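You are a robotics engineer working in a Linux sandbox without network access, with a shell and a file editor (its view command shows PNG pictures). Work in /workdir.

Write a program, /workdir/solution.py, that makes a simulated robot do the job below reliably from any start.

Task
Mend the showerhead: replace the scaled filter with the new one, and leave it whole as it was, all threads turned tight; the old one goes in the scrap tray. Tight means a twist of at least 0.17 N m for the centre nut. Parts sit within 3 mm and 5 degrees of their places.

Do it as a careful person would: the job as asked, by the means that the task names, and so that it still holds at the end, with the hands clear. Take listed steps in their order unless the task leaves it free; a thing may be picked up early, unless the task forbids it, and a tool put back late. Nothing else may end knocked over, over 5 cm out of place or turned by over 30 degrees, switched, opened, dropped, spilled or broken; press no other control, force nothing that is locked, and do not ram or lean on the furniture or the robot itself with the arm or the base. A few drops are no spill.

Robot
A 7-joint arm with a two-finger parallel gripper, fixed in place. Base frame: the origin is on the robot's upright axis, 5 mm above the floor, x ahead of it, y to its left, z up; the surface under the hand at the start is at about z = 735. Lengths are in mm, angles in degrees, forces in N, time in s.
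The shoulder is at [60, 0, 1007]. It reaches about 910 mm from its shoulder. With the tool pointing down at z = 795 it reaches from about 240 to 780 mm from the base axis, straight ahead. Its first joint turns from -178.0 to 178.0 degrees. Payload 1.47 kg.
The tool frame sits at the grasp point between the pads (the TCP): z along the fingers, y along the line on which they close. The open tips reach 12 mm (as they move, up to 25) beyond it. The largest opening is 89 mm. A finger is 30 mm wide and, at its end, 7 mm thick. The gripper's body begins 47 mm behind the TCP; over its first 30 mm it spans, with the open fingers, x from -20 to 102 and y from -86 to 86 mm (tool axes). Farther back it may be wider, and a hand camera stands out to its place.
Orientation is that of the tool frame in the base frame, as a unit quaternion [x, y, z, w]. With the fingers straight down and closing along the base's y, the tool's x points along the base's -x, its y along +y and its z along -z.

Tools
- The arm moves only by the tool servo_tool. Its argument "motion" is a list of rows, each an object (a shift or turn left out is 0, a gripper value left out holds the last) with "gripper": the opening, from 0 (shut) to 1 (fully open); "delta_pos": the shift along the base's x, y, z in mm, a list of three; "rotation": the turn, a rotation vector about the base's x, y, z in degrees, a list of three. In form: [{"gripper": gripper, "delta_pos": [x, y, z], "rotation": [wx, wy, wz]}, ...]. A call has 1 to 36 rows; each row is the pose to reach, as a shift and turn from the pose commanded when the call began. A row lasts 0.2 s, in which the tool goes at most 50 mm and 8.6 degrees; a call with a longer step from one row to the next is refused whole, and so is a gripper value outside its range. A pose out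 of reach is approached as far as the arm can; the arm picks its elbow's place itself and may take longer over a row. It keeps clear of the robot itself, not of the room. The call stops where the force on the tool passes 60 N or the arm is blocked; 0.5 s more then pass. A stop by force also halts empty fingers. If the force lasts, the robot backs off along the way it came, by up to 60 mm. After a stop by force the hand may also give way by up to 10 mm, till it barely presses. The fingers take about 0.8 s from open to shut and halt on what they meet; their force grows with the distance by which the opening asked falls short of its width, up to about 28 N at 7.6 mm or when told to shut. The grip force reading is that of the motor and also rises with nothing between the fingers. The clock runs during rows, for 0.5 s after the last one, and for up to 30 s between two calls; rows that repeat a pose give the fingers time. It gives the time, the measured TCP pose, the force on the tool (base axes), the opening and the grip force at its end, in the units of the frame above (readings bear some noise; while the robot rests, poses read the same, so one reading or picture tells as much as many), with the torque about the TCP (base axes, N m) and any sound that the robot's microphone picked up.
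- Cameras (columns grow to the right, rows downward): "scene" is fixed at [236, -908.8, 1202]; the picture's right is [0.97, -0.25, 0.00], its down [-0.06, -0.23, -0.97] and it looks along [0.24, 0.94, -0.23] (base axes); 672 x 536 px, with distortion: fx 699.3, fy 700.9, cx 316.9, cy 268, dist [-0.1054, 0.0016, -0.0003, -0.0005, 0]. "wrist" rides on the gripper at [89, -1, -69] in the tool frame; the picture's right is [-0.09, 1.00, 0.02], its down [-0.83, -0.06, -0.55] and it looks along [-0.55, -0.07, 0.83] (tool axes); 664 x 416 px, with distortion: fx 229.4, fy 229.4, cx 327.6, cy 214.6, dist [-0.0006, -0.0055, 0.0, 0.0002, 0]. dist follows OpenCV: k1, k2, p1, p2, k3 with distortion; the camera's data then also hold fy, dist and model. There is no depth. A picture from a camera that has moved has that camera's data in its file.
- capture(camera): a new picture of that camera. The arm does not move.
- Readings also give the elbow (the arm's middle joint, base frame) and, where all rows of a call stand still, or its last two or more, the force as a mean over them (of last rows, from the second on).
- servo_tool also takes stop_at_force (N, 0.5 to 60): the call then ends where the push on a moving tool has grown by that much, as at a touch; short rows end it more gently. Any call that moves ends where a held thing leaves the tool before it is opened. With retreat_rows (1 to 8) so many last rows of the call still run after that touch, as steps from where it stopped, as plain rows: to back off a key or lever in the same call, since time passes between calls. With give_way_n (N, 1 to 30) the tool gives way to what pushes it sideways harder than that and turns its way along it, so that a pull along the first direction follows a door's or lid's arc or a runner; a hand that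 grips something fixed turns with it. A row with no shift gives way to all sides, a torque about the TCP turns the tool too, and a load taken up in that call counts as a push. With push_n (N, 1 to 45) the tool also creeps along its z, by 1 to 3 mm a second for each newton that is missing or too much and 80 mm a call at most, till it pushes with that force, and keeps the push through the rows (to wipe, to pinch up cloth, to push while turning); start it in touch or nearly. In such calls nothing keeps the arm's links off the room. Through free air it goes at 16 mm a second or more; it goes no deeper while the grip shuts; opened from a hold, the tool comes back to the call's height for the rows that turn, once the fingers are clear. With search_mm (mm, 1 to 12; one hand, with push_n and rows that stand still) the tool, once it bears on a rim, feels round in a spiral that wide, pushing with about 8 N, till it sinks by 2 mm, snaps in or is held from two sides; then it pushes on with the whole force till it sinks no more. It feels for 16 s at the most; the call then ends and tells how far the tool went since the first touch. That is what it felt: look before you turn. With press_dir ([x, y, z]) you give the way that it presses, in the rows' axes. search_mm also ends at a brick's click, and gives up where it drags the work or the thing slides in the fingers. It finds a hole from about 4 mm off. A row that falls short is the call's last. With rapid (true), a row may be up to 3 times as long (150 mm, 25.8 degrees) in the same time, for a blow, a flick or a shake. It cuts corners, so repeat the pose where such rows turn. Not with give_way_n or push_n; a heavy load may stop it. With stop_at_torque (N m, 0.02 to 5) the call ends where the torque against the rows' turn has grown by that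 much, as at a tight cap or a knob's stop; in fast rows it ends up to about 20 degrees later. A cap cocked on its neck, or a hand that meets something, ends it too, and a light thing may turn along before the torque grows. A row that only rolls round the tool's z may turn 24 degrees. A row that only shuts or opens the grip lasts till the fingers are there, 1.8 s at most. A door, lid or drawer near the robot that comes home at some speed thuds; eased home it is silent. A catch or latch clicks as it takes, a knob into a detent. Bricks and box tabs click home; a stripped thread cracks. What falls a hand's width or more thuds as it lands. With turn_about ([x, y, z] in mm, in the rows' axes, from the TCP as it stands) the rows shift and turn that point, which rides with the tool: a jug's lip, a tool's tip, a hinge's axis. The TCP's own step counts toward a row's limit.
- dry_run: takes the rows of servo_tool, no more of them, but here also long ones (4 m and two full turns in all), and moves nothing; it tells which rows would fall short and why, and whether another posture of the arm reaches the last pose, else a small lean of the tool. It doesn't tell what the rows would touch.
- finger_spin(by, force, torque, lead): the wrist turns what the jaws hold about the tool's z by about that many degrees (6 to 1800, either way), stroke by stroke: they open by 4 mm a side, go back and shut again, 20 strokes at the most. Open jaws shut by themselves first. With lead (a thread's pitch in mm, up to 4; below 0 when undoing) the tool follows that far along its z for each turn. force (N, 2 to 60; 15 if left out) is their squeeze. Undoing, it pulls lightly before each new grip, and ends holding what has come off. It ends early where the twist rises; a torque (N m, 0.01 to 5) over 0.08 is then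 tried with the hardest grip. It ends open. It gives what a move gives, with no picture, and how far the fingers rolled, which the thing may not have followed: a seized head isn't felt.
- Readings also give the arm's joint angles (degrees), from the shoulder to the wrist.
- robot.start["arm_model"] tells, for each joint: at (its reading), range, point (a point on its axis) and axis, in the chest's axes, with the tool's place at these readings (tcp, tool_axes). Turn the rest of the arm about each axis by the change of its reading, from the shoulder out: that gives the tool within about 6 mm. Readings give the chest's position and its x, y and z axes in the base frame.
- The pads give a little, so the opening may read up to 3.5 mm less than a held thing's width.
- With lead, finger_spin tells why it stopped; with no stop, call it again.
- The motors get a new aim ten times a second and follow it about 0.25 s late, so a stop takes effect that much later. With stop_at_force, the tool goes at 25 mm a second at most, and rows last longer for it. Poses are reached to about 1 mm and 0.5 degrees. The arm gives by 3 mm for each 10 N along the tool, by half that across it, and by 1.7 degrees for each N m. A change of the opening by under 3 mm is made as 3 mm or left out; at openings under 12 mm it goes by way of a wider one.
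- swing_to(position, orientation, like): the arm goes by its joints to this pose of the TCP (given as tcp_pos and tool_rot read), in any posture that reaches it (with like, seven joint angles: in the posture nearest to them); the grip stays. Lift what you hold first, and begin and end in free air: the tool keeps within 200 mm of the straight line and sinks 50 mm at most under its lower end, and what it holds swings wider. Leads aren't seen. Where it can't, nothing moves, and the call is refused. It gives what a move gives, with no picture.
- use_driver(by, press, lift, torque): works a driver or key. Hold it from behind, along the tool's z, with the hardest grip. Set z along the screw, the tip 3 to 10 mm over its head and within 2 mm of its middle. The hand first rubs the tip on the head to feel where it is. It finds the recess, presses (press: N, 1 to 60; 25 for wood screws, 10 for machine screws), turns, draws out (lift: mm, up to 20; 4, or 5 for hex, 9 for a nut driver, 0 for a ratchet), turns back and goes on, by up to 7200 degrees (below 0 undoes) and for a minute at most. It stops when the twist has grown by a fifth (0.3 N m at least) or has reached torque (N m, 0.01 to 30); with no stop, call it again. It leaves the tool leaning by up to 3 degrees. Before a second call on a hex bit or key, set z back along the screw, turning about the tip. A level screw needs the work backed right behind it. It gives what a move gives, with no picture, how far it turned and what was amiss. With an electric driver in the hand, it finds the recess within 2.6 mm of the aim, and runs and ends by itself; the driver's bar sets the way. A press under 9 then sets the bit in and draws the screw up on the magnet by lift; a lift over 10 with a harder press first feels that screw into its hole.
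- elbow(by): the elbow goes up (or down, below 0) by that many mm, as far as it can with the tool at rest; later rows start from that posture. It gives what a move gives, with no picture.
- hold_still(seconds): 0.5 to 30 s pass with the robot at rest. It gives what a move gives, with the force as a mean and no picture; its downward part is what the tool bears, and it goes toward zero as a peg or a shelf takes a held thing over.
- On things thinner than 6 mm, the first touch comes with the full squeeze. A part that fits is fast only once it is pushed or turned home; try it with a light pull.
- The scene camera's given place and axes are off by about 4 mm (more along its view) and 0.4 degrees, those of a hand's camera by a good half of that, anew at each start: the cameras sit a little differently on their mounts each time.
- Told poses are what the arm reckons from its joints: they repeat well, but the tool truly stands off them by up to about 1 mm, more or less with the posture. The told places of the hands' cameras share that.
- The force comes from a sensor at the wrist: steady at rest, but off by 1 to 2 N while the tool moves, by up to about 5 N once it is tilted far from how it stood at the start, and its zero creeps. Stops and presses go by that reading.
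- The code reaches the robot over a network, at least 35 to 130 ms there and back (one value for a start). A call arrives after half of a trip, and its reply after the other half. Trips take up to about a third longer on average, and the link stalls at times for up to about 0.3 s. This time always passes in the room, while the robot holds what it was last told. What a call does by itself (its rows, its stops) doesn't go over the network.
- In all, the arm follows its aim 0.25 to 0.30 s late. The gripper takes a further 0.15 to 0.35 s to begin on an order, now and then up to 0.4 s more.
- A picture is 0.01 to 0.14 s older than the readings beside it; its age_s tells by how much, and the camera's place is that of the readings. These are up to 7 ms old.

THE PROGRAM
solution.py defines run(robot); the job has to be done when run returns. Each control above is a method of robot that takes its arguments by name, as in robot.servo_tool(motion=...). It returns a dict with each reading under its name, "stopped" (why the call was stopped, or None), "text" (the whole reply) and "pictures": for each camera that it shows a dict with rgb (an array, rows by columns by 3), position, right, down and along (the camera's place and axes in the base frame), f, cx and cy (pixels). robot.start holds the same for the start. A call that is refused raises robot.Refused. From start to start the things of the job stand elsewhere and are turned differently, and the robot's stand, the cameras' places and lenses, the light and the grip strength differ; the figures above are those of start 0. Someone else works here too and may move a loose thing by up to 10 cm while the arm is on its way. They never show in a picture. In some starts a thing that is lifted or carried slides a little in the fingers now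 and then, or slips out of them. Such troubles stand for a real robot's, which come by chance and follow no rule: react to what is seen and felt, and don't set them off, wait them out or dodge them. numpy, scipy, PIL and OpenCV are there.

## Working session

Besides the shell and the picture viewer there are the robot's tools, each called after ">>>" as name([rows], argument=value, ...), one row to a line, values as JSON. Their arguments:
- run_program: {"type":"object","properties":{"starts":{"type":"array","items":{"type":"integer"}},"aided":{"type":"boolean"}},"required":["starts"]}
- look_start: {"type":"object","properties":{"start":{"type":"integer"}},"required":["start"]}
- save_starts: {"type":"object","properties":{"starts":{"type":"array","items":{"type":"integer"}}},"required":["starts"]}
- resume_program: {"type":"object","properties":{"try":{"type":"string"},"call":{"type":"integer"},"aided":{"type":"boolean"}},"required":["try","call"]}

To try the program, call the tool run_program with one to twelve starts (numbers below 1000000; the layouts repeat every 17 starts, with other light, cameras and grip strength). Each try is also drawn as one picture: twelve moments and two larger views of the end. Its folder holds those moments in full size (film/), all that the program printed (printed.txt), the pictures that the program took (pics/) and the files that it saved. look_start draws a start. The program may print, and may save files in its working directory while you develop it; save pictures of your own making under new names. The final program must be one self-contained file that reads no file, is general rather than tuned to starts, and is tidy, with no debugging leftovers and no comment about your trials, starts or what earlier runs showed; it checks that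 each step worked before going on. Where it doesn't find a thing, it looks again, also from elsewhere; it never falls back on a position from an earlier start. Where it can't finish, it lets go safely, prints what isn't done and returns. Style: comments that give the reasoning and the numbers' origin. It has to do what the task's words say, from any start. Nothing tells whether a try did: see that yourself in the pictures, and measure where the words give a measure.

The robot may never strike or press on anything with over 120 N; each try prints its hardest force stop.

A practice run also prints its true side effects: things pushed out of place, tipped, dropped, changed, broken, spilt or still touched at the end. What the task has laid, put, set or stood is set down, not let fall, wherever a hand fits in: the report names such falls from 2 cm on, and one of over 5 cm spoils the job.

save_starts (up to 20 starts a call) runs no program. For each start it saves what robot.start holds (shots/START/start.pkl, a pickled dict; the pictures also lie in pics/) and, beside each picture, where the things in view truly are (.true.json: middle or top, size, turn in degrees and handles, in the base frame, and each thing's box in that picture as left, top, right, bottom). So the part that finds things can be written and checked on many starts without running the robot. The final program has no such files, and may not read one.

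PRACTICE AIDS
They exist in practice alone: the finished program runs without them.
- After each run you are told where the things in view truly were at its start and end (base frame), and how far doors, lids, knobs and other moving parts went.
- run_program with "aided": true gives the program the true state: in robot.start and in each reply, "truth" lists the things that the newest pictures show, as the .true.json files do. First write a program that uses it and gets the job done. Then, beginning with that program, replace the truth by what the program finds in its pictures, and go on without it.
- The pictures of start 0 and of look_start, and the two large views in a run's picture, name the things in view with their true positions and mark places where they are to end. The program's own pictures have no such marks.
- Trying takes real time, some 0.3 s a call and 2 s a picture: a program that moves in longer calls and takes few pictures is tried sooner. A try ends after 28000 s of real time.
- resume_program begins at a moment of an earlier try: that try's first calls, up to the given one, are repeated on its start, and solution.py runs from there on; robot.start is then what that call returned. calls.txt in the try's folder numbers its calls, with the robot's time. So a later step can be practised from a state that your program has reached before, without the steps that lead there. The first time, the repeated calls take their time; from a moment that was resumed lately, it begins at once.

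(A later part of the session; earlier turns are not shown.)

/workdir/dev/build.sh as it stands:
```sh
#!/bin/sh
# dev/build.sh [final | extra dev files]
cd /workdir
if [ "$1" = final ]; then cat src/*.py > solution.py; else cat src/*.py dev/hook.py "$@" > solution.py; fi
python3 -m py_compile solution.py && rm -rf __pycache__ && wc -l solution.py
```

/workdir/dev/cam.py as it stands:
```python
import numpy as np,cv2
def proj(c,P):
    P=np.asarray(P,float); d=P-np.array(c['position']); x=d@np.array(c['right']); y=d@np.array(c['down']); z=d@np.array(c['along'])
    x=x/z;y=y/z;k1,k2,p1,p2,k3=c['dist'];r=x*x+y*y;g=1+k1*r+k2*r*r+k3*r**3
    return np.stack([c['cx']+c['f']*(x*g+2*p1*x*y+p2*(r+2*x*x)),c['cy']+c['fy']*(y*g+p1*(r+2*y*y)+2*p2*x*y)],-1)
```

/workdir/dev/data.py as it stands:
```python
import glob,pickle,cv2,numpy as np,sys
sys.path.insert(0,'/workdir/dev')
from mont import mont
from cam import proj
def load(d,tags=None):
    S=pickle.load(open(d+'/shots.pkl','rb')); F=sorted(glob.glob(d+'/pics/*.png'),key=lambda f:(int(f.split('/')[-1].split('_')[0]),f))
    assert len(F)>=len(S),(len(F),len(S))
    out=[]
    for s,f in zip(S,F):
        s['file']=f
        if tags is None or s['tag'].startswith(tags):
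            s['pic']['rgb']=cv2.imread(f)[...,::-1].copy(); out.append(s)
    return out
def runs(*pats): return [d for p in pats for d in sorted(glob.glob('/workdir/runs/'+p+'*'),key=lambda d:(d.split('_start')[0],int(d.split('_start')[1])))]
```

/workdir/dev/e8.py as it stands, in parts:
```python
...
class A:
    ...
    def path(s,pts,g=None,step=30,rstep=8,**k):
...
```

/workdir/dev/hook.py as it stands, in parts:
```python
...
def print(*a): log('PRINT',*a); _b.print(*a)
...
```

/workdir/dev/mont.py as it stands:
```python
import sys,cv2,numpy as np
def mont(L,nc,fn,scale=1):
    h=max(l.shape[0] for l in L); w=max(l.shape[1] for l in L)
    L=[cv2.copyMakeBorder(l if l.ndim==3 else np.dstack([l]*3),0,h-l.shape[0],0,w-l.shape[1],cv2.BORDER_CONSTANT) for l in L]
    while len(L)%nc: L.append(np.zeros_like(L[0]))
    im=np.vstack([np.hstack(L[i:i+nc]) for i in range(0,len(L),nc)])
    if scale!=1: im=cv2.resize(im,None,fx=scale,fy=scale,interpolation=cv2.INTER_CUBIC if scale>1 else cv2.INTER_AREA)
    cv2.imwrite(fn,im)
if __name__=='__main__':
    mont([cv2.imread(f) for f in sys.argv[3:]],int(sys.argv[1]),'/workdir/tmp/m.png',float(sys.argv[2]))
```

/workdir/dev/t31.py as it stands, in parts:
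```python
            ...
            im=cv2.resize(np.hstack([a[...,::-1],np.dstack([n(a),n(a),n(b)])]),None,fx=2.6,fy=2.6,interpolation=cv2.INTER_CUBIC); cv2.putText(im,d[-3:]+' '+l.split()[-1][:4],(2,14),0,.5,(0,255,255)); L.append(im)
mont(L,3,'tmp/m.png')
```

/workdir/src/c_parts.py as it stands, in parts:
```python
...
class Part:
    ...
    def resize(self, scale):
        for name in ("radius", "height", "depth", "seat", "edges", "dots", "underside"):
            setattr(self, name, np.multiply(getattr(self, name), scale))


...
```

>>> run_program(starts=[159,160,161,162,163,164,165,166,167,168,169,170])

```text
start 159: the program ran to its end; ended at 885 s after 512 calls; force stops 0; side effects: none; picture: runs/032_start159/film.png
truly, at the start (base frame, mm): filter middle [687.0, -298.0, 748.0], turned 24.0 degrees; spray face middle [508.0, -358.0, 798.0], turned -139.0 degrees; centre nut middle [508.0, -358.0, 821.0], turned 175.0 degrees; scrap top [407.0, -648.0, 739.0], turned -134.0 degrees; cream cleaner middle [441.0, -180.0, 842.0], turned 66.0 degrees; toilet roll middle [315.0, -308.0, 784.0], turned 64.0 degrees
truly, at the end (base frame, mm): spray face middle [508.0, -358.0, 798.0], turned -140.0 degrees; centre nut middle [508.0, -358.0, 820.0], turned 23.0 degrees; scaled filter middle [407.0, -645.0, 752.0], turned -69.0 degrees; scrap top [407.0, -648.0, 739.0], turned -134.0 degrees; cream cleaner middle [441.0, -180.0, 842.0], turned 66.0 degrees; toilet roll middle [315.0, -308.0, 784.0], turned 64.0 degrees; leaflet middle [806.0, -532.0, 874.0], turned -143.0 degrees; scrap tray middle [407.0, -648.0, 747.0], turned -134.0 degrees
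The centre nut is down on the face and tight at 0.37 N m.
The showerhead is mended.

start 160: the program ran to its end; ended at 949 s after 562 calls; force stops 0; side effects: none; picture: runs/032_start160/film.png
truly, at the start (base frame, mm): filter middle [476.0, 479.0, 752.0], turned -162.0 degrees; spray face middle [581.0, 363.0, 799.0], turned -82.0 degrees; centre nut middle [581.0, 363.0, 821.0], turned -116.0 degrees; scrap top [739.0, 118.0, 743.0], turned -70.0 degrees; shower gel bottle middle [480.0, 145.0, 832.0], turned -123.0 degrees
truly, at the end (base frame, mm): spray face middle [582.0, 363.0, 799.0], turned -84.0 degrees; centre nut middle [581.0, 363.0, 820.0], turned -23.0 degrees; scaled filter middle [735.0, 121.0, 756.0], turned -74.0 degrees; scrap top [739.0, 118.0, 743.0], turned -70.0 degrees; shower gel bottle middle [480.0, 145.0, 832.0], turned -123.0 degrees; leaflet middle [787.0, 519.0, 877.0], turned -97.0 degrees; scrap tray middle [739.0, 118.0, 751.0], turned -70.0 degrees
Mishap: the centre nut slipped out of the fingers.
The centre nut is down on the face and tight at 0.28 N m.
The showerhead is mended.

start 161: the program ran to its end; ended at 774 s after 474 calls; force stops 0; side effects: none; picture: runs/032_start161/film.png
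truly, at the start (base frame, mm): filter middle [490.0, 219.0, 748.0], turned 131.0 degrees; spray face middle [593.0, 90.0, 797.0], turned -93.0 degrees; centre nut middle [593.0, 90.0, 819.0], turned -169.0 degrees; scrap top [705.0, -170.0, 739.0], turned -107.0 degrees; brown bottle middle [396.0, 27.0, 796.0], turned -161.0 degrees; scrap tray middle [705.0, -170.0, 747.0], turned -107.0 degrees
truly, at the end (base frame, mm): spray face middle [593.0, 90.0, 797.0], turned -93.0 degrees; centre nut middle [593.0, 90.0, 818.0], turned -73.0 degrees; scaled filter middle [704.0, -171.0, 752.0], turned -93.0 degrees; scrap top [705.0, -170.0, 739.0], turned -107.0 degrees; spray bottle middle [683.0, 260.0, 870.0], turned 103.0 degrees; brown bottle middle [396.0, 27.0, 796.0], turned -161.0 degrees; scrap tray middle [705.0, -170.0, 747.0], turned -107.0 degrees; leaflet middle [943.0, 144.0, 869.0], turned -89.0 degrees
The centre nut is down on the face and tight at 0.36 N m.
The showerhead is mended.

start 162: the program ran to its end; ended at 830 s after 501 calls; force stops 0; side effects: none; picture: runs/032_start162/film.png
truly, at the start (base frame, mm): filter middle [332.0, 577.0, 748.0], turned -81.0 degrees; spray face middle [471.0, 471.0, 798.0], turned -77.0 degrees; centre nut middle [471.0, 471.0, 822.0], turned -6.0 degrees; scrap top [670.0, 242.0, 738.0], turned -86.0 degrees; emptied perforated bin middle [246.0, 762.0, 914.0], turned -85.0 degrees
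truly, at the end (base frame, mm): spray face middle [472.0, 472.0, 798.0], turned -76.0 degrees; centre nut middle [471.0, 471.0, 820.0], turned 6.0 degrees; scaled filter middle [669.0, 244.0, 752.0], turned -77.0 degrees; scrap top [670.0, 242.0, 738.0], turned -86.0 degrees; leaflet middle [792.0, 497.0, 868.0], turned -72.0 degrees; emptied perforated bin middle [246.0, 762.0, 914.0], turned -85.0 degrees; scrap tray middle [670.0, 242.0, 746.0], turned -86.0 degrees
The centre nut is down on the face and tight at 0.42 N m.
The showerhead is mended.

start 163: the program ran to its end; ended at 907 s after 564 calls; force stops 0; side effects: none; picture: runs/032_start163/film.png
truly, at the start (base frame, mm): filter middle [695.0, 262.0, 749.0], turned 77.0 degrees; spray face middle [579.0, 270.0, 799.0], turned -92.0 degrees; centre nut middle [579.0, 270.0, 820.0], turned -92.0 degrees; scrap top [683.0, 21.0, 739.0], turned -105.0 degrees; junior shampoo bottle middle [456.0, -174.0, 838.0], turned -68.0 degrees
truly, at the end (base frame, mm): spray face middle [580.0, 271.0, 799.0], turned -93.0 degrees; centre nut middle [579.0, 270.0, 820.0], turned 120.0 degrees; scaled filter middle [678.0, 21.0, 753.0], turned -92.0 degrees; scrap top [683.0, 21.0, 739.0], turned -105.0 degrees; leaflet middle [908.0, 258.0, 868.0], turned -91.0 degrees; scrap tray middle [683.0, 21.0, 747.0], turned -105.0 degrees
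The centre nut is down on the face and tight at 0.45 N m.
The showerhead is mended.

start 164: the program ran to its end; ended at 924 s after 547 calls; force stops 0; side effects: none; picture: runs/032_start164/film.png
truly, at the start (base frame, mm): filter middle [674.0, 330.0, 758.0], turned -172.0 degrees; spray face middle [632.0, 222.0, 807.0], turned -101.0 degrees; centre nut middle [632.0, 222.0, 829.0], turned 115.0 degrees; scrap top [709.0, -65.0, 749.0], turned -118.0 degrees; tumbler middle [480.0, 34.0, 791.0], turned -71.0 degrees
truly, at the end (base frame, mm): spray face middle [631.0, 221.0, 807.0], turned -102.0 degrees; centre nut middle [632.0, 222.0, 828.0], turned 66.0 degrees; scaled filter middle [711.0, -66.0, 762.0], turned -99.0 degrees; scrap top [709.0, -65.0, 749.0], turned -118.0 degrees; leaflet middle [908.0, 297.0, 879.0], turned -115.0 degrees; tumbler middle [480.0, 34.0, 791.0], turned -71.0 degrees; scrap tray middle [709.0, -65.0, 757.0], turned -118.0 degrees
Mishap: the spreader disc slipped out of the fingers.
Mishap: the fingers didn't get a proper hold of the spreader disc.
The centre nut is down on the face and tight at 0.34 N m.
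The showerhead is mended.

start 165: the program ran to its end; ended at 840 s after 513 calls; force stops 0; side effects: none; picture: runs/032_start165/film.png
truly, at the start (base frame, mm): filter middle [638.0, -349.0, 757.0], turned -148.0 degrees; spray face middle [389.0, -452.0, 806.0], turned -120.0 degrees; centre nut middle [389.0, -452.0, 827.0], turned -120.0 degrees; scrap top [528.0, -495.0, 748.0], turned -77.0 degrees; shower gel bottle middle [286.0, -316.0, 836.0], turned -112.0 degrees
truly, at the end (base frame, mm): spray face middle [389.0, -451.0, 806.0], turned -123.0 degrees; centre nut middle [389.0, -452.0, 827.0], turned 11.0 degrees; scaled filter middle [530.0, -493.0, 761.0], turned -120.0 degrees; scrap top [528.0, -495.0, 748.0], turned -77.0 degrees; shower gel bottle middle [286.0, -316.0, 836.0], turned -112.0 degrees; scrap tray middle [528.0, -495.0, 756.0], turned -77.0 degrees; tumbler middle [490.0, -270.0, 790.0], turned -113.0 degrees; leaflet middle [675.0, -623.0, 875.0], turned -123.0 degrees
The centre nut is down on the face and tight at 0.39 N m.
The showerhead is mended.

start 166: the program ran to its end; ended at 811 s after 522 calls; force stops 0; side effects: none; picture: runs/032_start166/film.png
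truly, at the start (base frame, mm): filter middle [587.0, 349.0, 750.0], turned -47.0 degrees; spray face middle [535.0, 221.0, 797.0], turned -75.0 degrees; centre nut middle [535.0, 221.0, 817.0], turned 32.0 degrees; scrap top [743.0, -14.0, 740.0], turned -76.0 degrees; toilet roll middle [473.0, -78.0, 786.0], turned 110.0 degrees
truly, at the end (base frame, mm): spray face middle [535.0, 221.0, 797.0], turned -75.0 degrees; centre nut middle [535.0, 221.0, 817.0], turned 157.0 degrees; scaled filter middle [744.0, -13.0, 753.0], turned -75.0 degrees; scrap top [743.0, -14.0, 740.0], turned -76.0 degrees; toilet roll middle [473.0, -78.0, 786.0], turned 110.0 degrees; scrap tray middle [743.0, -14.0, 748.0], turned -76.0 degrees; leaflet middle [920.0, 235.0, 871.0], turned -83.0 degrees
The centre nut is down on the face and tight at 0.37 N m.
The showerhead is mended.

start 167: the program ran to its end; ended at 898 s after 550 calls; force stops 0; side effects: none; picture: runs/032_start167/film.png
truly, at the start (base frame, mm): filter middle [459.0, 130.0, 748.0], turned -126.0 degrees; spray face middle [607.0, 270.0, 798.0], turned -99.0 degrees; centre nut middle [607.0, 270.0, 820.0], turned 10.0 degrees; scrap top [745.0, 273.0, 738.0], turned 160.0 degrees
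truly, at the end (base frame, mm): spray face middle [607.0, 270.0, 798.0], turned -98.0 degrees; centre nut middle [607.0, 270.0, 820.0], turned 115.0 degrees; scaled filter middle [744.0, 272.0, 752.0], turned -99.0 degrees; scrap top [745.0, 273.0, 738.0], turned 160.0 degrees; scrap tray middle [745.0, 273.0, 747.0], turned 160.0 degrees; tumbler middle [419.0, 346.0, 780.0], turned 9.0 degrees; tumbler middle [693.0, 55.0, 780.0], turned 146.0 degrees; leaflet middle [988.0, 203.0, 864.0], turned -94.0 degrees
The centre nut is down on the face and tight at 0.38 N m.
The showerhead is mended.

start 168: the program ran to its end; ended at 945 s after 548 calls; force stops 0; side effects: none; picture: runs/032_start168/film.png
truly, at the start (base frame, mm): filter middle [558.0, 357.0, 754.0], turned 154.0 degrees; spray face middle [533.0, 244.0, 803.0], turned -91.0 degrees; centre nut middle [533.0, 244.0, 825.0], turned 120.0 degrees; scrap top [664.0, -25.0, 745.0], turned -87.0 degrees; junior shampoo bottle middle [387.0, 241.0, 843.0], turned 106.0 degrees; scrap tray middle [664.0, -25.0, 753.0], turned -87.0 degrees
truly, at the end (base frame, mm): spray face middle [533.0, 244.0, 803.0], turned -91.0 degrees; centre nut middle [533.0, 244.0, 824.0], turned 34.0 degrees; scaled filter middle [661.0, -22.0, 758.0], turned -90.0 degrees; scrap top [664.0, -25.0, 745.0], turned -87.0 degrees; junior shampoo bottle middle [387.0, 241.0, 843.0], turned 106.0 degrees; leaflet middle [774.0, 356.0, 884.0], turned -93.0 degrees; tumbler middle [437.0, 459.0, 787.0], turned -1.0 degrees; scrap tray middle [664.0, -25.0, 753.0], turned -87.0 degrees
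The centre nut is down on the face and tight at 0.37 N m.
The showerhead is mended.

start 169: the program ran to its end; ended at 870 s after 547 calls; force stops 0; side effects: none; picture: runs/032_start169/film.png
truly, at the start (base frame, mm): filter middle [596.0, 446.0, 758.0], turned 101.0 degrees; spray face middle [507.0, 442.0, 805.0], turned -79.0 degrees; centre nut middle [507.0, 442.0, 825.0], turned -79.0 degrees; scrap top [667.0, 220.0, 749.0], turned -88.0 degrees; toilet roll middle [329.0, 350.0, 794.0], turned 0.0 degrees
truly, at the end (base frame, mm): spray face middle [507.0, 442.0, 805.0], turned -79.0 degrees; centre nut middle [507.0, 442.0, 825.0], turned 100.0 degrees; scaled filter middle [668.0, 221.0, 762.0], turned -79.0 degrees; scrap top [667.0, 220.0, 749.0], turned -88.0 degrees; tumbler middle [530.0, 611.0, 791.0], turned -101.0 degrees; toilet roll middle [329.0, 350.0, 794.0], turned 0.0 degrees; leaflet middle [754.0, 561.0, 886.0], turned -91.0 degrees; scrap tray middle [667.0, 220.0, 757.0], turned -88.0 degrees
The centre nut is down on the face and tight at 0.40 N m.
The showerhead is mended.

start 170: the program ran to its end; ended at 1066 s after 636 calls; force stops 0; side effects: none; picture: runs/032_start170/film.png
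truly, at the start (base frame, mm): filter middle [464.0, 285.0, 749.0], turned -76.0 degrees; spray face middle [568.0, 317.0, 800.0], turned -80.0 degrees; centre nut middle [568.0, 317.0, 822.0], turned 40.0 degrees; scrap top [733.0, 103.0, 739.0], turned -93.0 degrees; tumbler middle [455.0, 60.0, 781.0], turned -1.0 degrees; emptied perforated bin middle [646.0, -206.0, 915.0], turned 95.0 degrees; scrap tray middle [733.0, 103.0, 747.0], turned -93.0 degrees
truly, at the end (base frame, mm): spray face middle [569.0, 317.0, 800.0], turned -80.0 degrees; centre nut middle [568.0, 317.0, 821.0], turned 5.0 degrees; scaled filter middle [733.0, 107.0, 753.0], turned -84.0 degrees; scrap top [733.0, 103.0, 739.0], turned -93.0 degrees; toilet roll middle [501.0, 501.0, 784.0], turned 78.0 degrees; leaflet middle [803.0, 439.0, 876.0], turned -83.0 degrees; tumbler middle [455.0, 60.0, 781.0], turned -1.0 degrees; scrap tray middle [733.0, 103.0, 747.0], turned -93.0 degrees
Mishap: the centre nut slipped out of the fingers.
Mishap: the fingers didn't get a proper hold of the centre nut.
The centre nut is down on the face and tight at 0.41 N m.
The showerhead is mended.
```

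```bash
cd /workdir; ls runs/032_start164/film | tr '\n' ' '; python3 - <<'E'
import sys; sys.path.insert(0,'dev')
from data import *
L=[]
for d in runs('032'):
    f=sorted(glob.glob(d+'/film/*'))
    im=cv2.resize(cv2.imread(f[-2]),(480,360),interpolation=cv2.INTER_AREA); cv2.putText(im,d[-3:],(4,350),0,.7,(0,255,255),2); L.append(im)
mont(L,4,'tmp/m.png')
E
```

```text
00_0s.png 01_36s.png 02_66s.png 03_112s.png 04_173s.png 05_218s.png 06_302s.png 07_375s.png 08_517s.png 09_724s.png 10_805s.png 11_924s.png 
```

View /workdir/tmp/m.png

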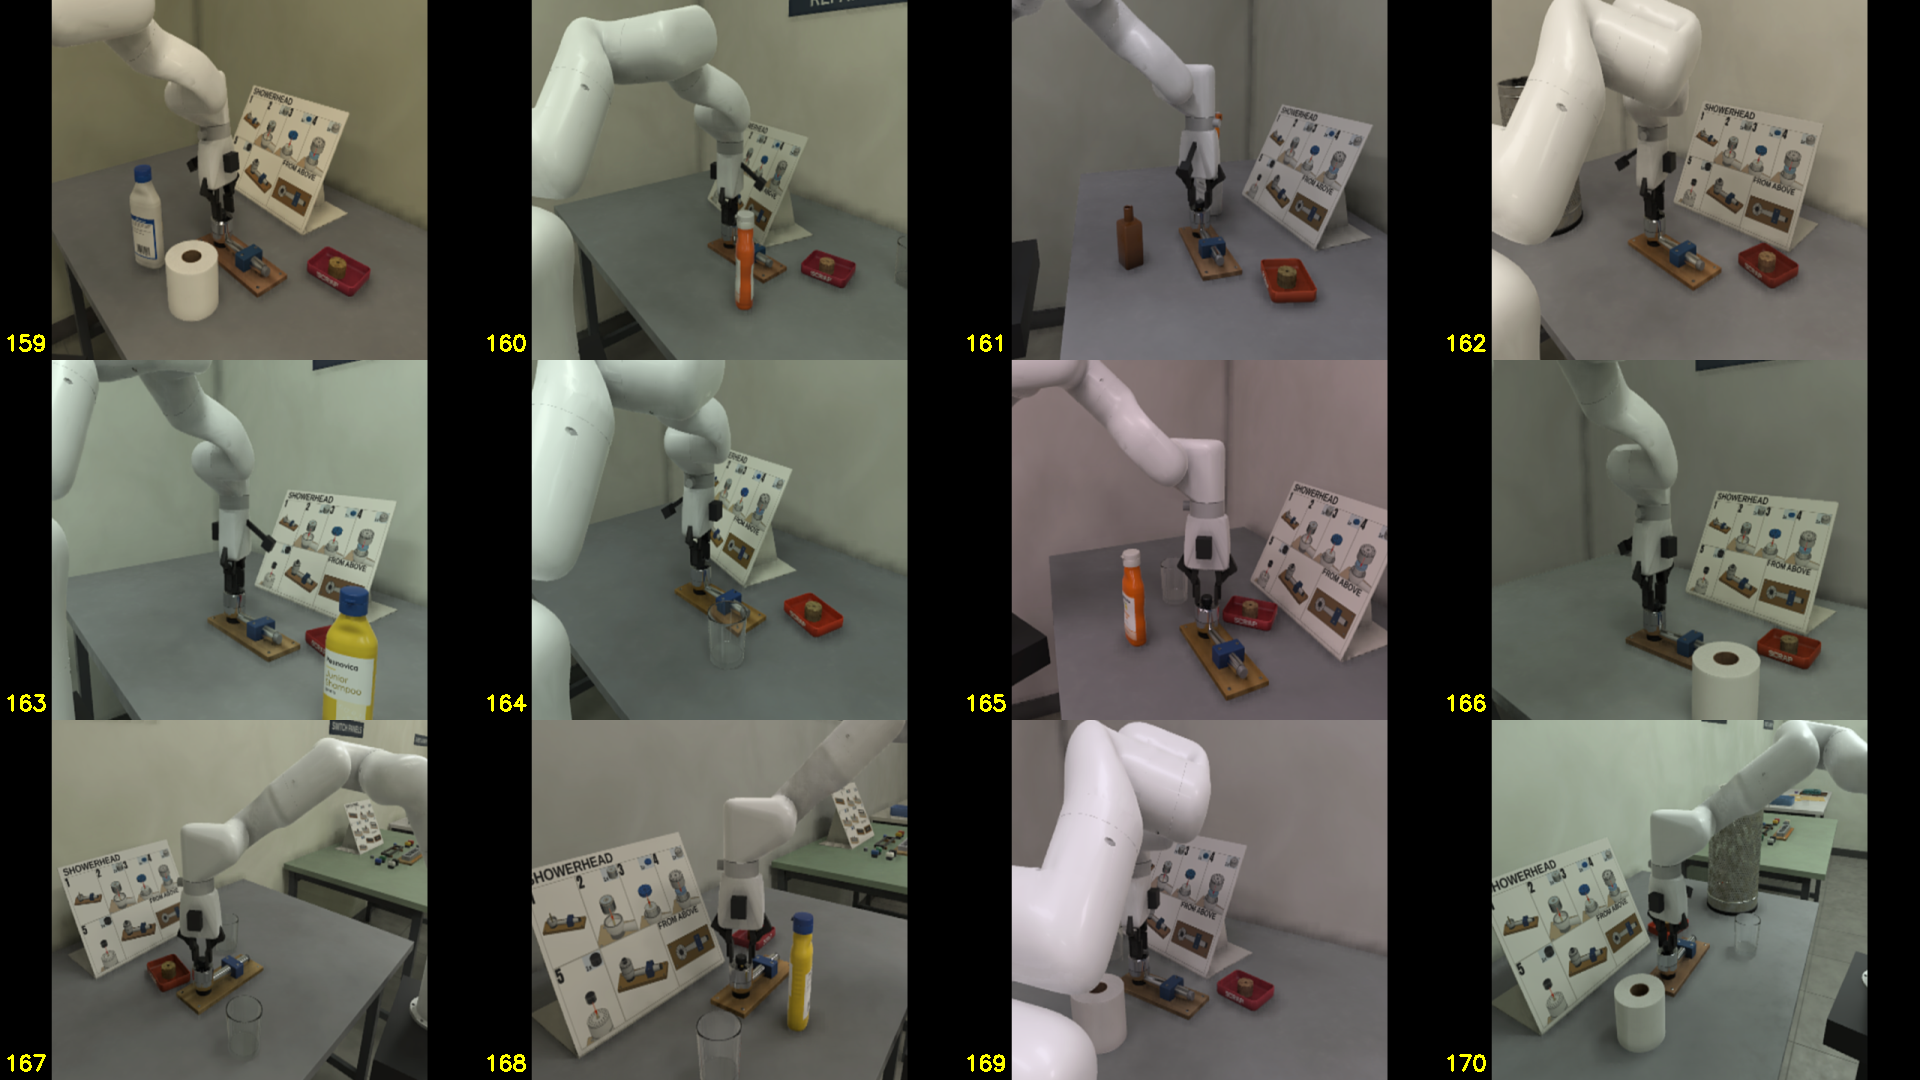

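View /workdir/runs/032_start164/film.png

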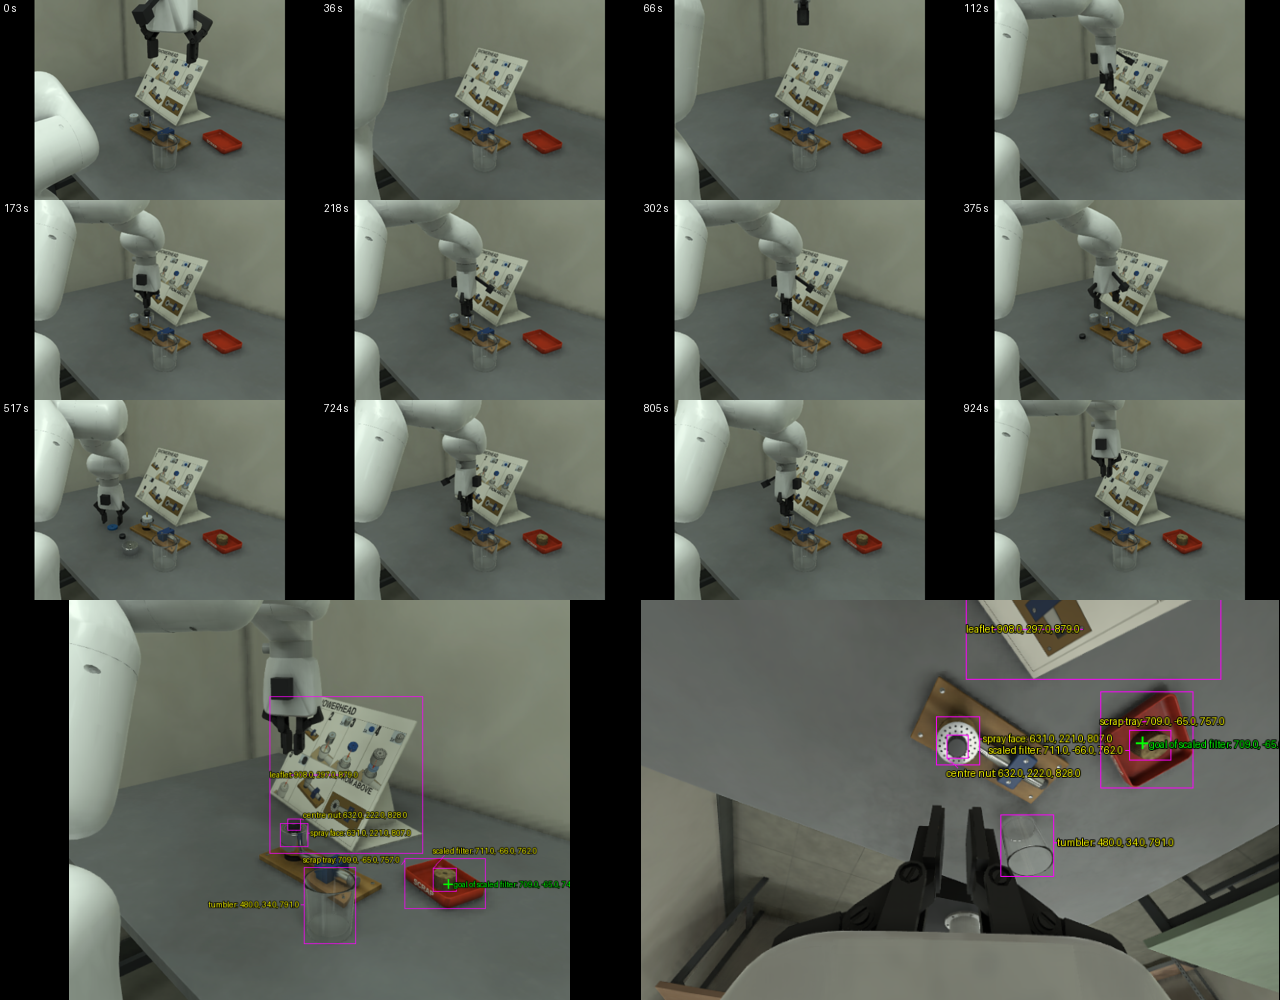

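>>> run_program(starts=[171,172,173,174,175,5003,20417,77780,314159,500001,742213,999983])

```text
start 171: the program ran to its end; ended at 909 s after 557 calls; force stops 0; side effects: none; picture: runs/033_start171/film.png
truly, at the start (base frame, mm): filter middle [507.0, 559.0, 764.0], turned 5.0 degrees; spray face middle [539.0, 399.0, 815.0], turned -89.0 degrees; centre nut middle [539.0, 399.0, 837.0], turned 92.0 degrees; scrap top [662.0, 137.0, 754.0], turned -78.0 degrees; toilet roll middle [400.0, 253.0, 799.0], turned 34.0 degrees
truly, at the end (base frame, mm): spray face middle [538.0, 398.0, 815.0], turned -88.0 degrees; centre nut middle [539.0, 399.0, 837.0], turned 123.0 degrees; scaled filter middle [664.0, 139.0, 768.0], turned -88.0 degrees; scrap top [662.0, 137.0, 754.0], turned -78.0 degrees; toilet roll middle [400.0, 253.0, 799.0], turned 34.0 degrees; scrap tray middle [662.0, 137.0, 762.0], turned -78.0 degrees; leaflet middle [879.0, 314.0, 886.0], turned -81.0 degrees
The centre nut is down on the face and tight at 0.61 N m.
The showerhead is mended.

start 172: the program ran to its end; ended at 782 s after 494 calls; force stops 0; side effects: none; picture: runs/033_start172/film.png
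truly, at the start (base frame, mm): filter middle [478.0, 154.0, 759.0], turned 61.0 degrees; spray face middle [599.0, 147.0, 808.0], turned -98.0 degrees; centre nut middle [599.0, 147.0, 829.0], turned -166.0 degrees; scrap top [711.0, -109.0, 749.0], turned -109.0 degrees; toilet roll middle [409.0, -83.0, 794.0], turned 19.0 degrees
truly, at the end (base frame, mm): spray face middle [600.0, 147.0, 808.0], turned -102.0 degrees; centre nut middle [599.0, 147.0, 829.0], turned -31.0 degrees; scaled filter middle [714.0, -108.0, 763.0], turned -98.0 degrees; scrap top [711.0, -109.0, 749.0], turned -109.0 degrees; toilet roll middle [656.0, 309.0, 794.0], turned 157.0 degrees; toilet roll middle [409.0, -83.0, 794.0], turned 19.0 degrees; leaflet middle [930.0, 169.0, 887.0], turned -91.0 degrees; scrap tray middle [711.0, -109.0, 757.0], turned -109.0 degrees
The centre nut is down on the face and tight at 0.34 N m.
The showerhead is mended.

start 173: the program ran to its end; ended at 434 s after 265 calls; force stops 0; side effects: none; picture: runs/033_start173/film.png
truly, at the start (base frame, mm): filter middle [489.0, 339.0, 750.0], turned -103.0 degrees; spray face middle [579.0, 278.0, 798.0], turned -97.0 degrees; centre nut middle [579.0, 278.0, 819.0], turned 171.0 degrees; scrap top [684.0, 15.0, 741.0], turned -102.0 degrees; shower gel bottle middle [444.0, 2.0, 830.0], turned 110.0 degrees; brown bottle middle [441.0, 138.0, 798.0], turned 140.0 degrees; scrap tray middle [684.0, 15.0, 750.0], turned -102.0 degrees; toilet roll middle [322.0, 232.0, 786.0], turned 165.0 degrees
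truly, at the end (base frame, mm): filter middle [489.0, 339.0, 750.0], turned -103.0 degrees; spreader disc middle [579.0, 278.0, 803.0], turned -97.0 degrees; spray face middle [615.0, 363.0, 751.0], turned -73.0 degrees; centre nut middle [495.0, 427.0, 744.0], turned -117.0 degrees; scaled filter middle [579.0, 278.0, 786.0], turned -97.0 degrees; scrap top [684.0, 15.0, 741.0], turned -102.0 degrees; brown bottle middle [441.0, 138.0, 798.0], turned 140.0 degrees; leaflet middle [863.0, 114.0, 863.0], turned -100.0 degrees; toilet roll middle [322.0, 232.0, 786.0], turned 165.0 degrees; scrap tray middle [684.0, 15.0, 750.0], turned -102.0 degrees; shower gel bottle middle [444.0, 2.0, 830.0], turned 110.0 degrees
Stopped: the spray face can't be set down. Not done: take off the spray face, take off the spreader disc, scrap the scaled filter, fit the new filter, refit the spreader disc, refit the spray face, screw the centre nut tight.

start 174: the program ran to its end; ended at 780 s after 473 calls; force stops 0; side effects: none; picture: runs/033_start174/film.png
truly, at the start (base frame, mm): filter middle [631.0, 300.0, 755.0], turned 66.0 degrees; spray face middle [526.0, 32.0, 805.0], turned -90.0 degrees; centre nut middle [526.0, 32.0, 828.0], turned -45.0 degrees; scrap top [648.0, -238.0, 745.0], turned -80.0 degrees; tumbler middle [491.0, 216.0, 787.0], turned 124.0 degrees; perforated bin middle [390.0, -345.0, 921.0], turned 141.0 degrees; scrap tray middle [648.0, -238.0, 753.0], turned -80.0 degrees
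truly, at the end (base frame, mm): spray face middle [526.0, 32.0, 805.0], turned -90.0 degrees; centre nut middle [526.0, 32.0, 827.0], turned 54.0 degrees; scaled filter middle [653.0, -238.0, 759.0], turned -90.0 degrees; scrap top [648.0, -238.0, 745.0], turned -80.0 degrees; tumbler middle [491.0, 216.0, 787.0], turned 124.0 degrees; leaflet middle [850.0, 34.0, 876.0], turned -91.0 degrees; scrap tray middle [648.0, -238.0, 753.0], turned -80.0 degrees; perforated bin middle [390.0, -345.0, 921.0], turned 141.0 degrees
The centre nut is down on the face and tight at 0.38 N m.
The showerhead is mended.

start 175: the program ran to its end; ended at 897 s after 529 calls; force stops 0; side effects: none; picture: runs/033_start175/film.png
truly, at the start (base frame, mm): filter middle [491.0, 596.0, 761.0], turned 42.0 degrees; spray face middle [541.0, 388.0, 812.0], turned -75.0 degrees; centre nut middle [541.0, 388.0, 836.0], turned -94.0 degrees; scrap top [746.0, 150.0, 751.0], turned -80.0 degrees; shower gel bottle middle [371.0, 377.0, 839.0], turned 114.0 degrees
truly, at the end (base frame, mm): spray face middle [542.0, 389.0, 812.0], turned -75.0 degrees; centre nut middle [541.0, 388.0, 834.0], turned 152.0 degrees; scaled filter middle [749.0, 151.0, 765.0], turned -75.0 degrees; scrap top [746.0, 150.0, 751.0], turned -80.0 degrees; shower gel bottle middle [371.0, 377.0, 839.0], turned 114.0 degrees; leaflet middle [792.0, 566.0, 873.0], turned -72.0 degrees; scrap tray middle [746.0, 150.0, 759.0], turned -80.0 degrees
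The centre nut is down on the face and tight at 0.42 N m.
The showerhead is mended.

start 5003: the program ran to its end; ended at 848 s after 524 calls; force stops 0; side effects: none; picture: runs/033_start5003/film.png
truly, at the start (base frame, mm): filter middle [491.0, 596.0, 761.0], turned 42.0 degrees; spray face middle [541.0, 388.0, 812.0], turned -75.0 degrees; centre nut middle [541.0, 388.0, 836.0], turned -94.0 degrees; scrap top [746.0, 150.0, 751.0], turned -80.0 degrees
truly, at the end (base frame, mm): spray face middle [541.0, 388.0, 812.0], turned -76.0 degrees; centre nut middle [541.0, 388.0, 834.0], turned 165.0 degrees; scaled filter middle [747.0, 151.0, 765.0], turned -75.0 degrees; scrap top [746.0, 150.0, 751.0], turned -80.0 degrees; leaflet middle [792.0, 566.0, 873.0], turned -72.0 degrees; scrap tray middle [746.0, 150.0, 759.0], turned -80.0 degrees
The centre nut is down on the face and tight at 0.38 N m.
The showerhead is mended.

start 20417: the program ran to its end; ended at 830 s after 541 calls; force stops 0; side effects: none; picture: runs/033_start20417/film.png
truly, at the start (base frame, mm): filter middle [464.0, 285.0, 749.0], turned -76.0 degrees; spray face middle [568.0, 317.0, 800.0], turned -80.0 degrees; centre nut middle [568.0, 317.0, 822.0], turned 40.0 degrees; scrap top [733.0, 103.0, 739.0], turned -93.0 degrees; toilet roll middle [501.0, 501.0, 784.0], turned 78.0 degrees
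truly, at the end (base frame, mm): spray face middle [569.0, 317.0, 800.0], turned -80.0 degrees; centre nut middle [568.0, 317.0, 821.0], turned 2.0 degrees; scaled filter middle [732.0, 108.0, 753.0], turned -80.0 degrees; scrap top [733.0, 103.0, 739.0], turned -93.0 degrees; toilet roll middle [501.0, 501.0, 784.0], turned 78.0 degrees; leaflet middle [803.0, 439.0, 876.0], turned -83.0 degrees; scrap tray middle [733.0, 103.0, 747.0], turned -93.0 degrees; tumbler middle [531.0, -9.0, 781.0], turned 117.0 degrees
The centre nut is down on the face and tight at 0.41 N m.
The showerhead is mended.

start 77780: the program ran to its end; ended at 866 s after 523 calls; force stops 0; side effects: none; picture: runs/033_start77780/film.png
truly, at the start (base frame, mm): filter middle [491.0, 596.0, 761.0], turned 42.0 degrees; spray face middle [541.0, 388.0, 812.0], turned -75.0 degrees; centre nut middle [541.0, 388.0, 836.0], turned -94.0 degrees; scrap top [746.0, 150.0, 751.0], turned -80.0 degrees; tumbler middle [460.0, 220.0, 793.0], turned 22.0 degrees
truly, at the end (base frame, mm): spray face middle [540.0, 388.0, 812.0], turned -76.0 degrees; centre nut middle [541.0, 388.0, 834.0], turned 84.0 degrees; scaled filter middle [746.0, 151.0, 765.0], turned -75.0 degrees; scrap top [746.0, 150.0, 751.0], turned -80.0 degrees; tumbler middle [460.0, 220.0, 793.0], turned 22.0 degrees; leaflet middle [792.0, 566.0, 873.0], turned -72.0 degrees; scrap tray middle [746.0, 150.0, 759.0], turned -80.0 degrees
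The centre nut is down on the face and tight at 0.40 N m.
The showerhead is mended.

start 314159: the program ran to its end; ended at 1434 s after 927 calls; force stops 0; side effects: none; picture: runs/033_start314159/film.png
truly, at the start (base frame, mm): filter middle [596.0, 446.0, 758.0], turned 101.0 degrees; spray face middle [507.0, 442.0, 805.0], turned -79.0 degrees; centre nut middle [507.0, 442.0, 825.0], turned -79.0 degrees; scrap top [667.0, 220.0, 749.0], turned -88.0 degrees; perforated bin middle [340.0, 342.0, 925.0], turned 41.0 degrees
truly, at the end (base frame, mm): spray face middle [507.0, 442.0, 805.0], turned -79.0 degrees; centre nut middle [507.0, 442.0, 825.0], turned 5.0 degrees; scaled filter middle [669.0, 222.0, 762.0], turned -78.0 degrees; scrap top [667.0, 220.0, 749.0], turned -88.0 degrees; perforated bin middle [340.0, 342.0, 925.0], turned 41.0 degrees; junior shampoo bottle middle [480.0, 683.0, 847.0], turned 104.0 degrees; leaflet middle [754.0, 561.0, 886.0], turned -91.0 degrees; scrap tray middle [667.0, 220.0, 757.0], turned -88.0 degrees
The centre nut is down on the face and tight at 0.27 N m.
The showerhead is mended.

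start 500001: the program ran to its end; ended at 902 s after 569 calls; force stops 0; side effects: none; picture: runs/033_start500001/film.png
truly, at the start (base frame, mm): filter middle [459.0, 130.0, 748.0], turned -126.0 degrees; spray face middle [607.0, 270.0, 798.0], turned -99.0 degrees; centre nut middle [607.0, 270.0, 820.0], turned 10.0 degrees; scrap top [745.0, 273.0, 738.0], turned 160.0 degrees; tumbler middle [419.0, 346.0, 780.0], turned 9.0 degrees; scrap tray middle [745.0, 273.0, 747.0], turned 160.0 degrees; tumbler middle [693.0, 55.0, 780.0], turned 146.0 degrees
truly, at the end (base frame, mm): spray face middle [607.0, 270.0, 798.0], turned -98.0 degrees; centre nut middle [607.0, 270.0, 820.0], turned 101.0 degrees; scaled filter middle [743.0, 273.0, 752.0], turned -99.0 degrees; scrap top [745.0, 273.0, 738.0], turned 160.0 degrees; scrap tray middle [745.0, 273.0, 747.0], turned 160.0 degrees; tumbler middle [419.0, 346.0, 780.0], turned 9.0 degrees; tumbler middle [693.0, 55.0, 780.0], turned 146.0 degrees; leaflet middle [988.0, 203.0, 864.0], turned -94.0 degrees
Mishap: the spreader disc has slid in the fingers.
The centre nut is down on the face and tight at 0.43 N m.
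The showerhead is mended.

start 742213: the program ran to its end; ended at 885 s after 565 calls; force stops 0; side effects: none; picture: runs/033_start742213/film.png
truly, at the start (base frame, mm): filter middle [694.0, 262.0, 749.0], turned 77.0 degrees; spray face middle [579.0, 271.0, 799.0], turned -92.0 degrees; centre nut middle [579.0, 271.0, 820.0], turned -92.0 degrees; scrap top [683.0, 21.0, 739.0], turned -105.0 degrees; toilet roll middle [368.0, 173.0, 784.0], turned 86.0 degrees
truly, at the end (base frame, mm): spray face middle [579.0, 270.0, 799.0], turned -93.0 degrees; centre nut middle [579.0, 271.0, 820.0], turned 131.0 degrees; scaled filter middle [679.0, 21.0, 753.0], turned -93.0 degrees; scrap top [683.0, 21.0, 739.0], turned -105.0 degrees; toilet roll middle [368.0, 173.0, 784.0], turned 86.0 degrees; leaflet middle [908.0, 258.0, 868.0], turned -91.0 degrees; scrap tray middle [683.0, 21.0, 747.0], turned -105.0 degrees
The centre nut is down on the face and tight at 0.44 N m.
The showerhead is mended.

start 999983: the program ran to its end; ended at 891 s after 520 calls; force stops 0; side effects: none; picture: runs/033_start999983/film.png
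truly, at the start (base frame, mm): filter middle [332.0, 577.0, 748.0], turned -81.0 degrees; spray face middle [471.0, 471.0, 798.0], turned -77.0 degrees; centre nut middle [471.0, 471.0, 822.0], turned -6.0 degrees; scrap top [670.0, 242.0, 738.0], turned -86.0 degrees; spray bottle middle [354.0, 296.0, 869.0], turned -26.0 degrees; scrap tray middle [670.0, 242.0, 746.0], turned -86.0 degrees
truly, at the end (base frame, mm): spray face middle [471.0, 471.0, 798.0], turned -76.0 degrees; centre nut middle [471.0, 471.0, 820.0], turned 176.0 degrees; scaled filter middle [664.0, 248.0, 752.0], turned -77.0 degrees; scrap top [670.0, 242.0, 738.0], turned -86.0 degrees; spray bottle middle [354.0, 296.0, 869.0], turned -26.0 degrees; leaflet middle [792.0, 497.0, 868.0], turned -72.0 degrees; scrap tray middle [670.0, 242.0, 746.0], turned -86.0 degrees
The centre nut is down on the face and tight at 0.58 N m.
The showerhead is mended.
```

```bash
cd /workdir; tail -22 runs/033_start173/calls.txt | cut -c1-260; dev/build.sh
```

```text
244 387.5 s servo_tool
245 389.5 s servo_tool
246 390.5 s hold_still
247 390.5 s capture
248 392.5 s servo_tool
249 396.3 s servo_tool
250 398.5 s servo_tool
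251 401.1 s servo_tool
252 402.3 s servo_tool
253 410.5 s servo_tool
254 411.5 s servo_tool
255 413.7 s servo_tool
256 416.3 s servo_tool
257 417.3 s servo_tool
258 421.7 s servo_tool
259 423.9 s servo_tool
260 426.5 s servo_tool
261 427.5 s servo_tool
262 429.9 s servo_tool
263 430.8 s servo_tool
264 432.2 s servo_tool
265 433.6 s servo_tool
1641 solution.py
```

View /workdir/runs/033_start173/film.png

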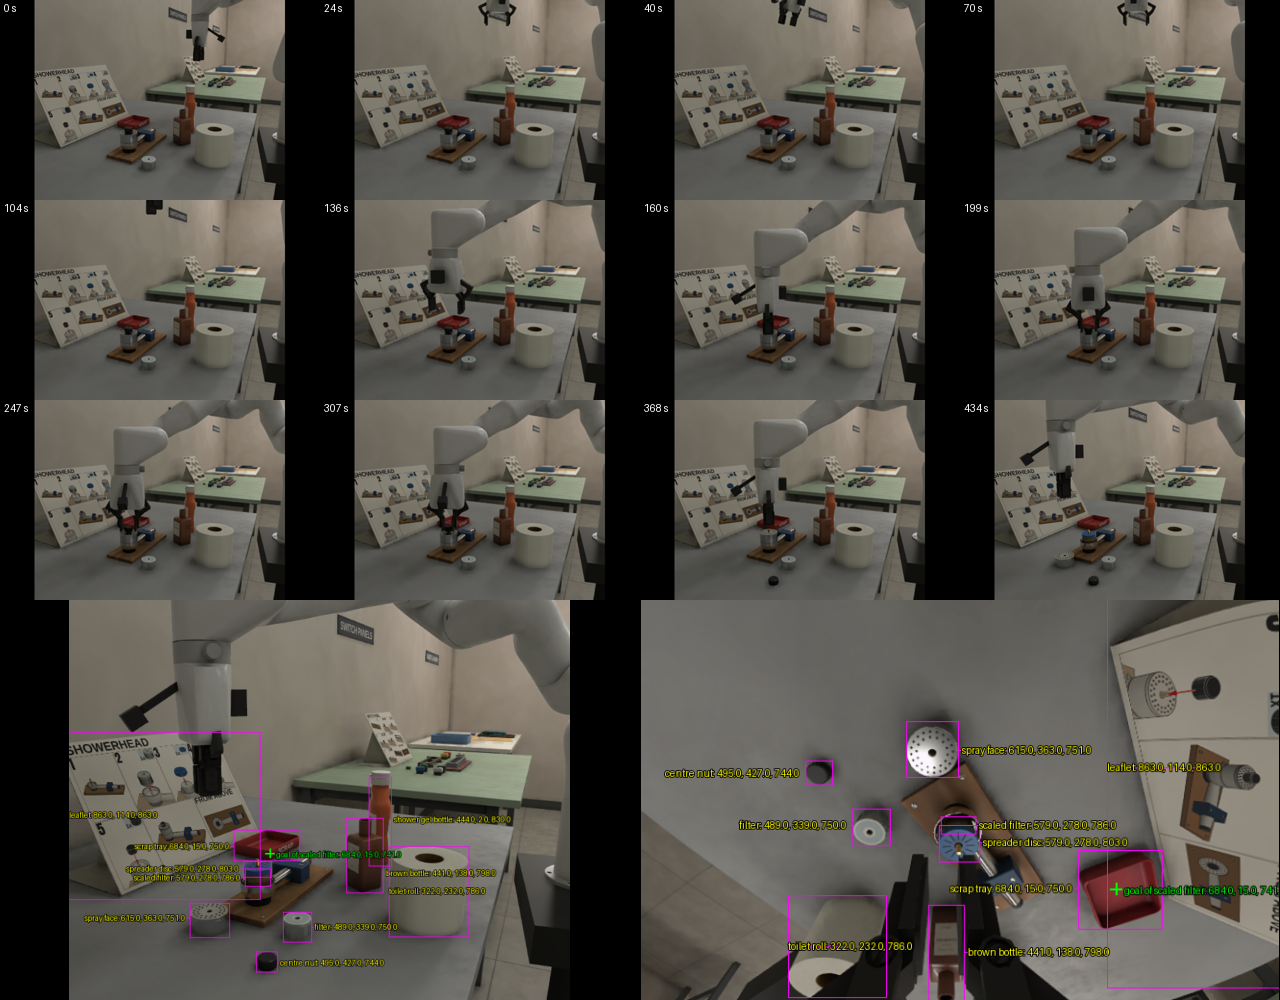

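```bash
cd /workdir && cat > solution.py <<'E'
def run(robot):
    s=robot.start
    print([l for l in s['text'].split('\n') if not l.startswith(('chest','elbow','joint','torque','truth'))])
    print([(t['name'],t['centre'],t.get('tilt')) for t in s.get('truth',[]) if 'face' in t['name']])
    r=robot.capture(camera='wrist')
    print([(t['name'],t['centre'],t.get('tilt'),t.get('foot_top_z')) for t in r.get('truth',[]) if 'face' in t['name']])
E
```

```text
(no output)
```

>>> resume_program(try="033_start173", call=251, aided=true)

```text
start 173: the program ran to its end; ended at 394 s after 1 calls; force stops 0; side effects: shampoo tipped; shampoo was pushed out of place; picture: runs/034_start173/film.png
truly, at the start (base frame, mm): filter middle [489.0, 339.0, 750.0], turned -103.0 degrees; spray face middle [579.0, 278.0, 798.0], turned -97.0 degrees; centre nut middle [579.0, 278.0, 819.0], turned 171.0 degrees; scrap top [684.0, 15.0, 741.0], turned -102.0 degrees; toilet roll middle [432.0, -7.0, 786.0], turned 165.0 degrees; scrap tray middle [684.0, 15.0, 750.0], turned -102.0 degrees
truly, at the end (base frame, mm): filter middle [489.0, 339.0, 750.0], turned -103.0 degrees; spray face middle [579.0, 278.0, 798.0], turned -97.0 degrees; centre nut middle [501.0, 422.0, 744.0], turned -127.0 degrees; scrap top [684.0, 15.0, 741.0], turned -102.0 degrees; leaflet middle [863.0, 114.0, 863.0], turned -100.0 degrees; scrap tray middle [684.0, 15.0, 750.0], turned -102.0 degrees; toilet roll middle [432.0, -7.0, 786.0], turned 165.0 degrees; brown bottle middle [358.0, 264.0, 798.0], turned 140.0 degrees; junior shampoo bottle middle [397.0, 494.0, 759.0], turned -106.0 degrees
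['t: 394.3', 'tcp_pos: [691.9, 192.5, 797.0]', 'tool_rot: [0.97, 0.241, 0.001, -0.001]', 'contact_force: [1.1, -0.4, -0.1]', 'opening: 0.0', 'gripper_force: 22.7']
[('spray face', [579.0, 278.0, 798.0], 0)]
[('spray face', [579.0, 278.0, 798.0], 0, [785.0, 812.0])]
```

```bash
cd /workdir && dev/build.sh
```

```text
1641 solution.py
```

>>> run_program(starts=[173], aided=true)

```text
start 173: the program ran to its end; ended at 964 s after 638 calls; force stops 0; side effects: none; picture: runs/035_start173/film.png
truly, at the start (base frame, mm): filter middle [489.0, 339.0, 750.0], turned -103.0 degrees; spray face middle [579.0, 278.0, 798.0], turned -97.0 degrees; centre nut middle [579.0, 278.0, 819.0], turned 171.0 degrees; scrap top [684.0, 15.0, 741.0], turned -102.0 degrees; scrap tray middle [684.0, 15.0, 750.0], turned -102.0 degrees
truly, at the end (base frame, mm): spray face middle [579.0, 278.0, 798.0], turned -98.0 degrees; centre nut middle [579.0, 278.0, 819.0], turned 7.0 degrees; scaled filter middle [685.0, 18.0, 754.0], turned -97.0 degrees; scrap top [684.0, 15.0, 741.0], turned -102.0 degrees; junior shampoo bottle middle [570.0, 492.0, 840.0], turned -153.0 degrees; leaflet middle [863.0, 114.0, 863.0], turned -100.0 degrees; scrap tray middle [684.0, 15.0, 750.0], turned -102.0 degrees
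Mishap: the spreader disc slipped out of the fingers.
Mishap: the fingers didn't get a proper hold of the centre nut.
Mishap: the fingers didn't get a proper hold of the centre nut.
Mishap: the fingers didn't get a proper hold of the centre nut.
Mishap: the fingers didn't get a proper hold of the centre nut.
Mishap: the fingers didn't get a proper hold of the centre nut.
Mishap: the fingers didn't get a proper hold of the centre nut.
Mishap: the fingers didn't get a proper hold of the centre nut.
Mishap: the fingers didn't get a proper hold of the centre nut.
The centre nut is down on the face and tight at 0.25 N m.
The showerhead is mended.
```

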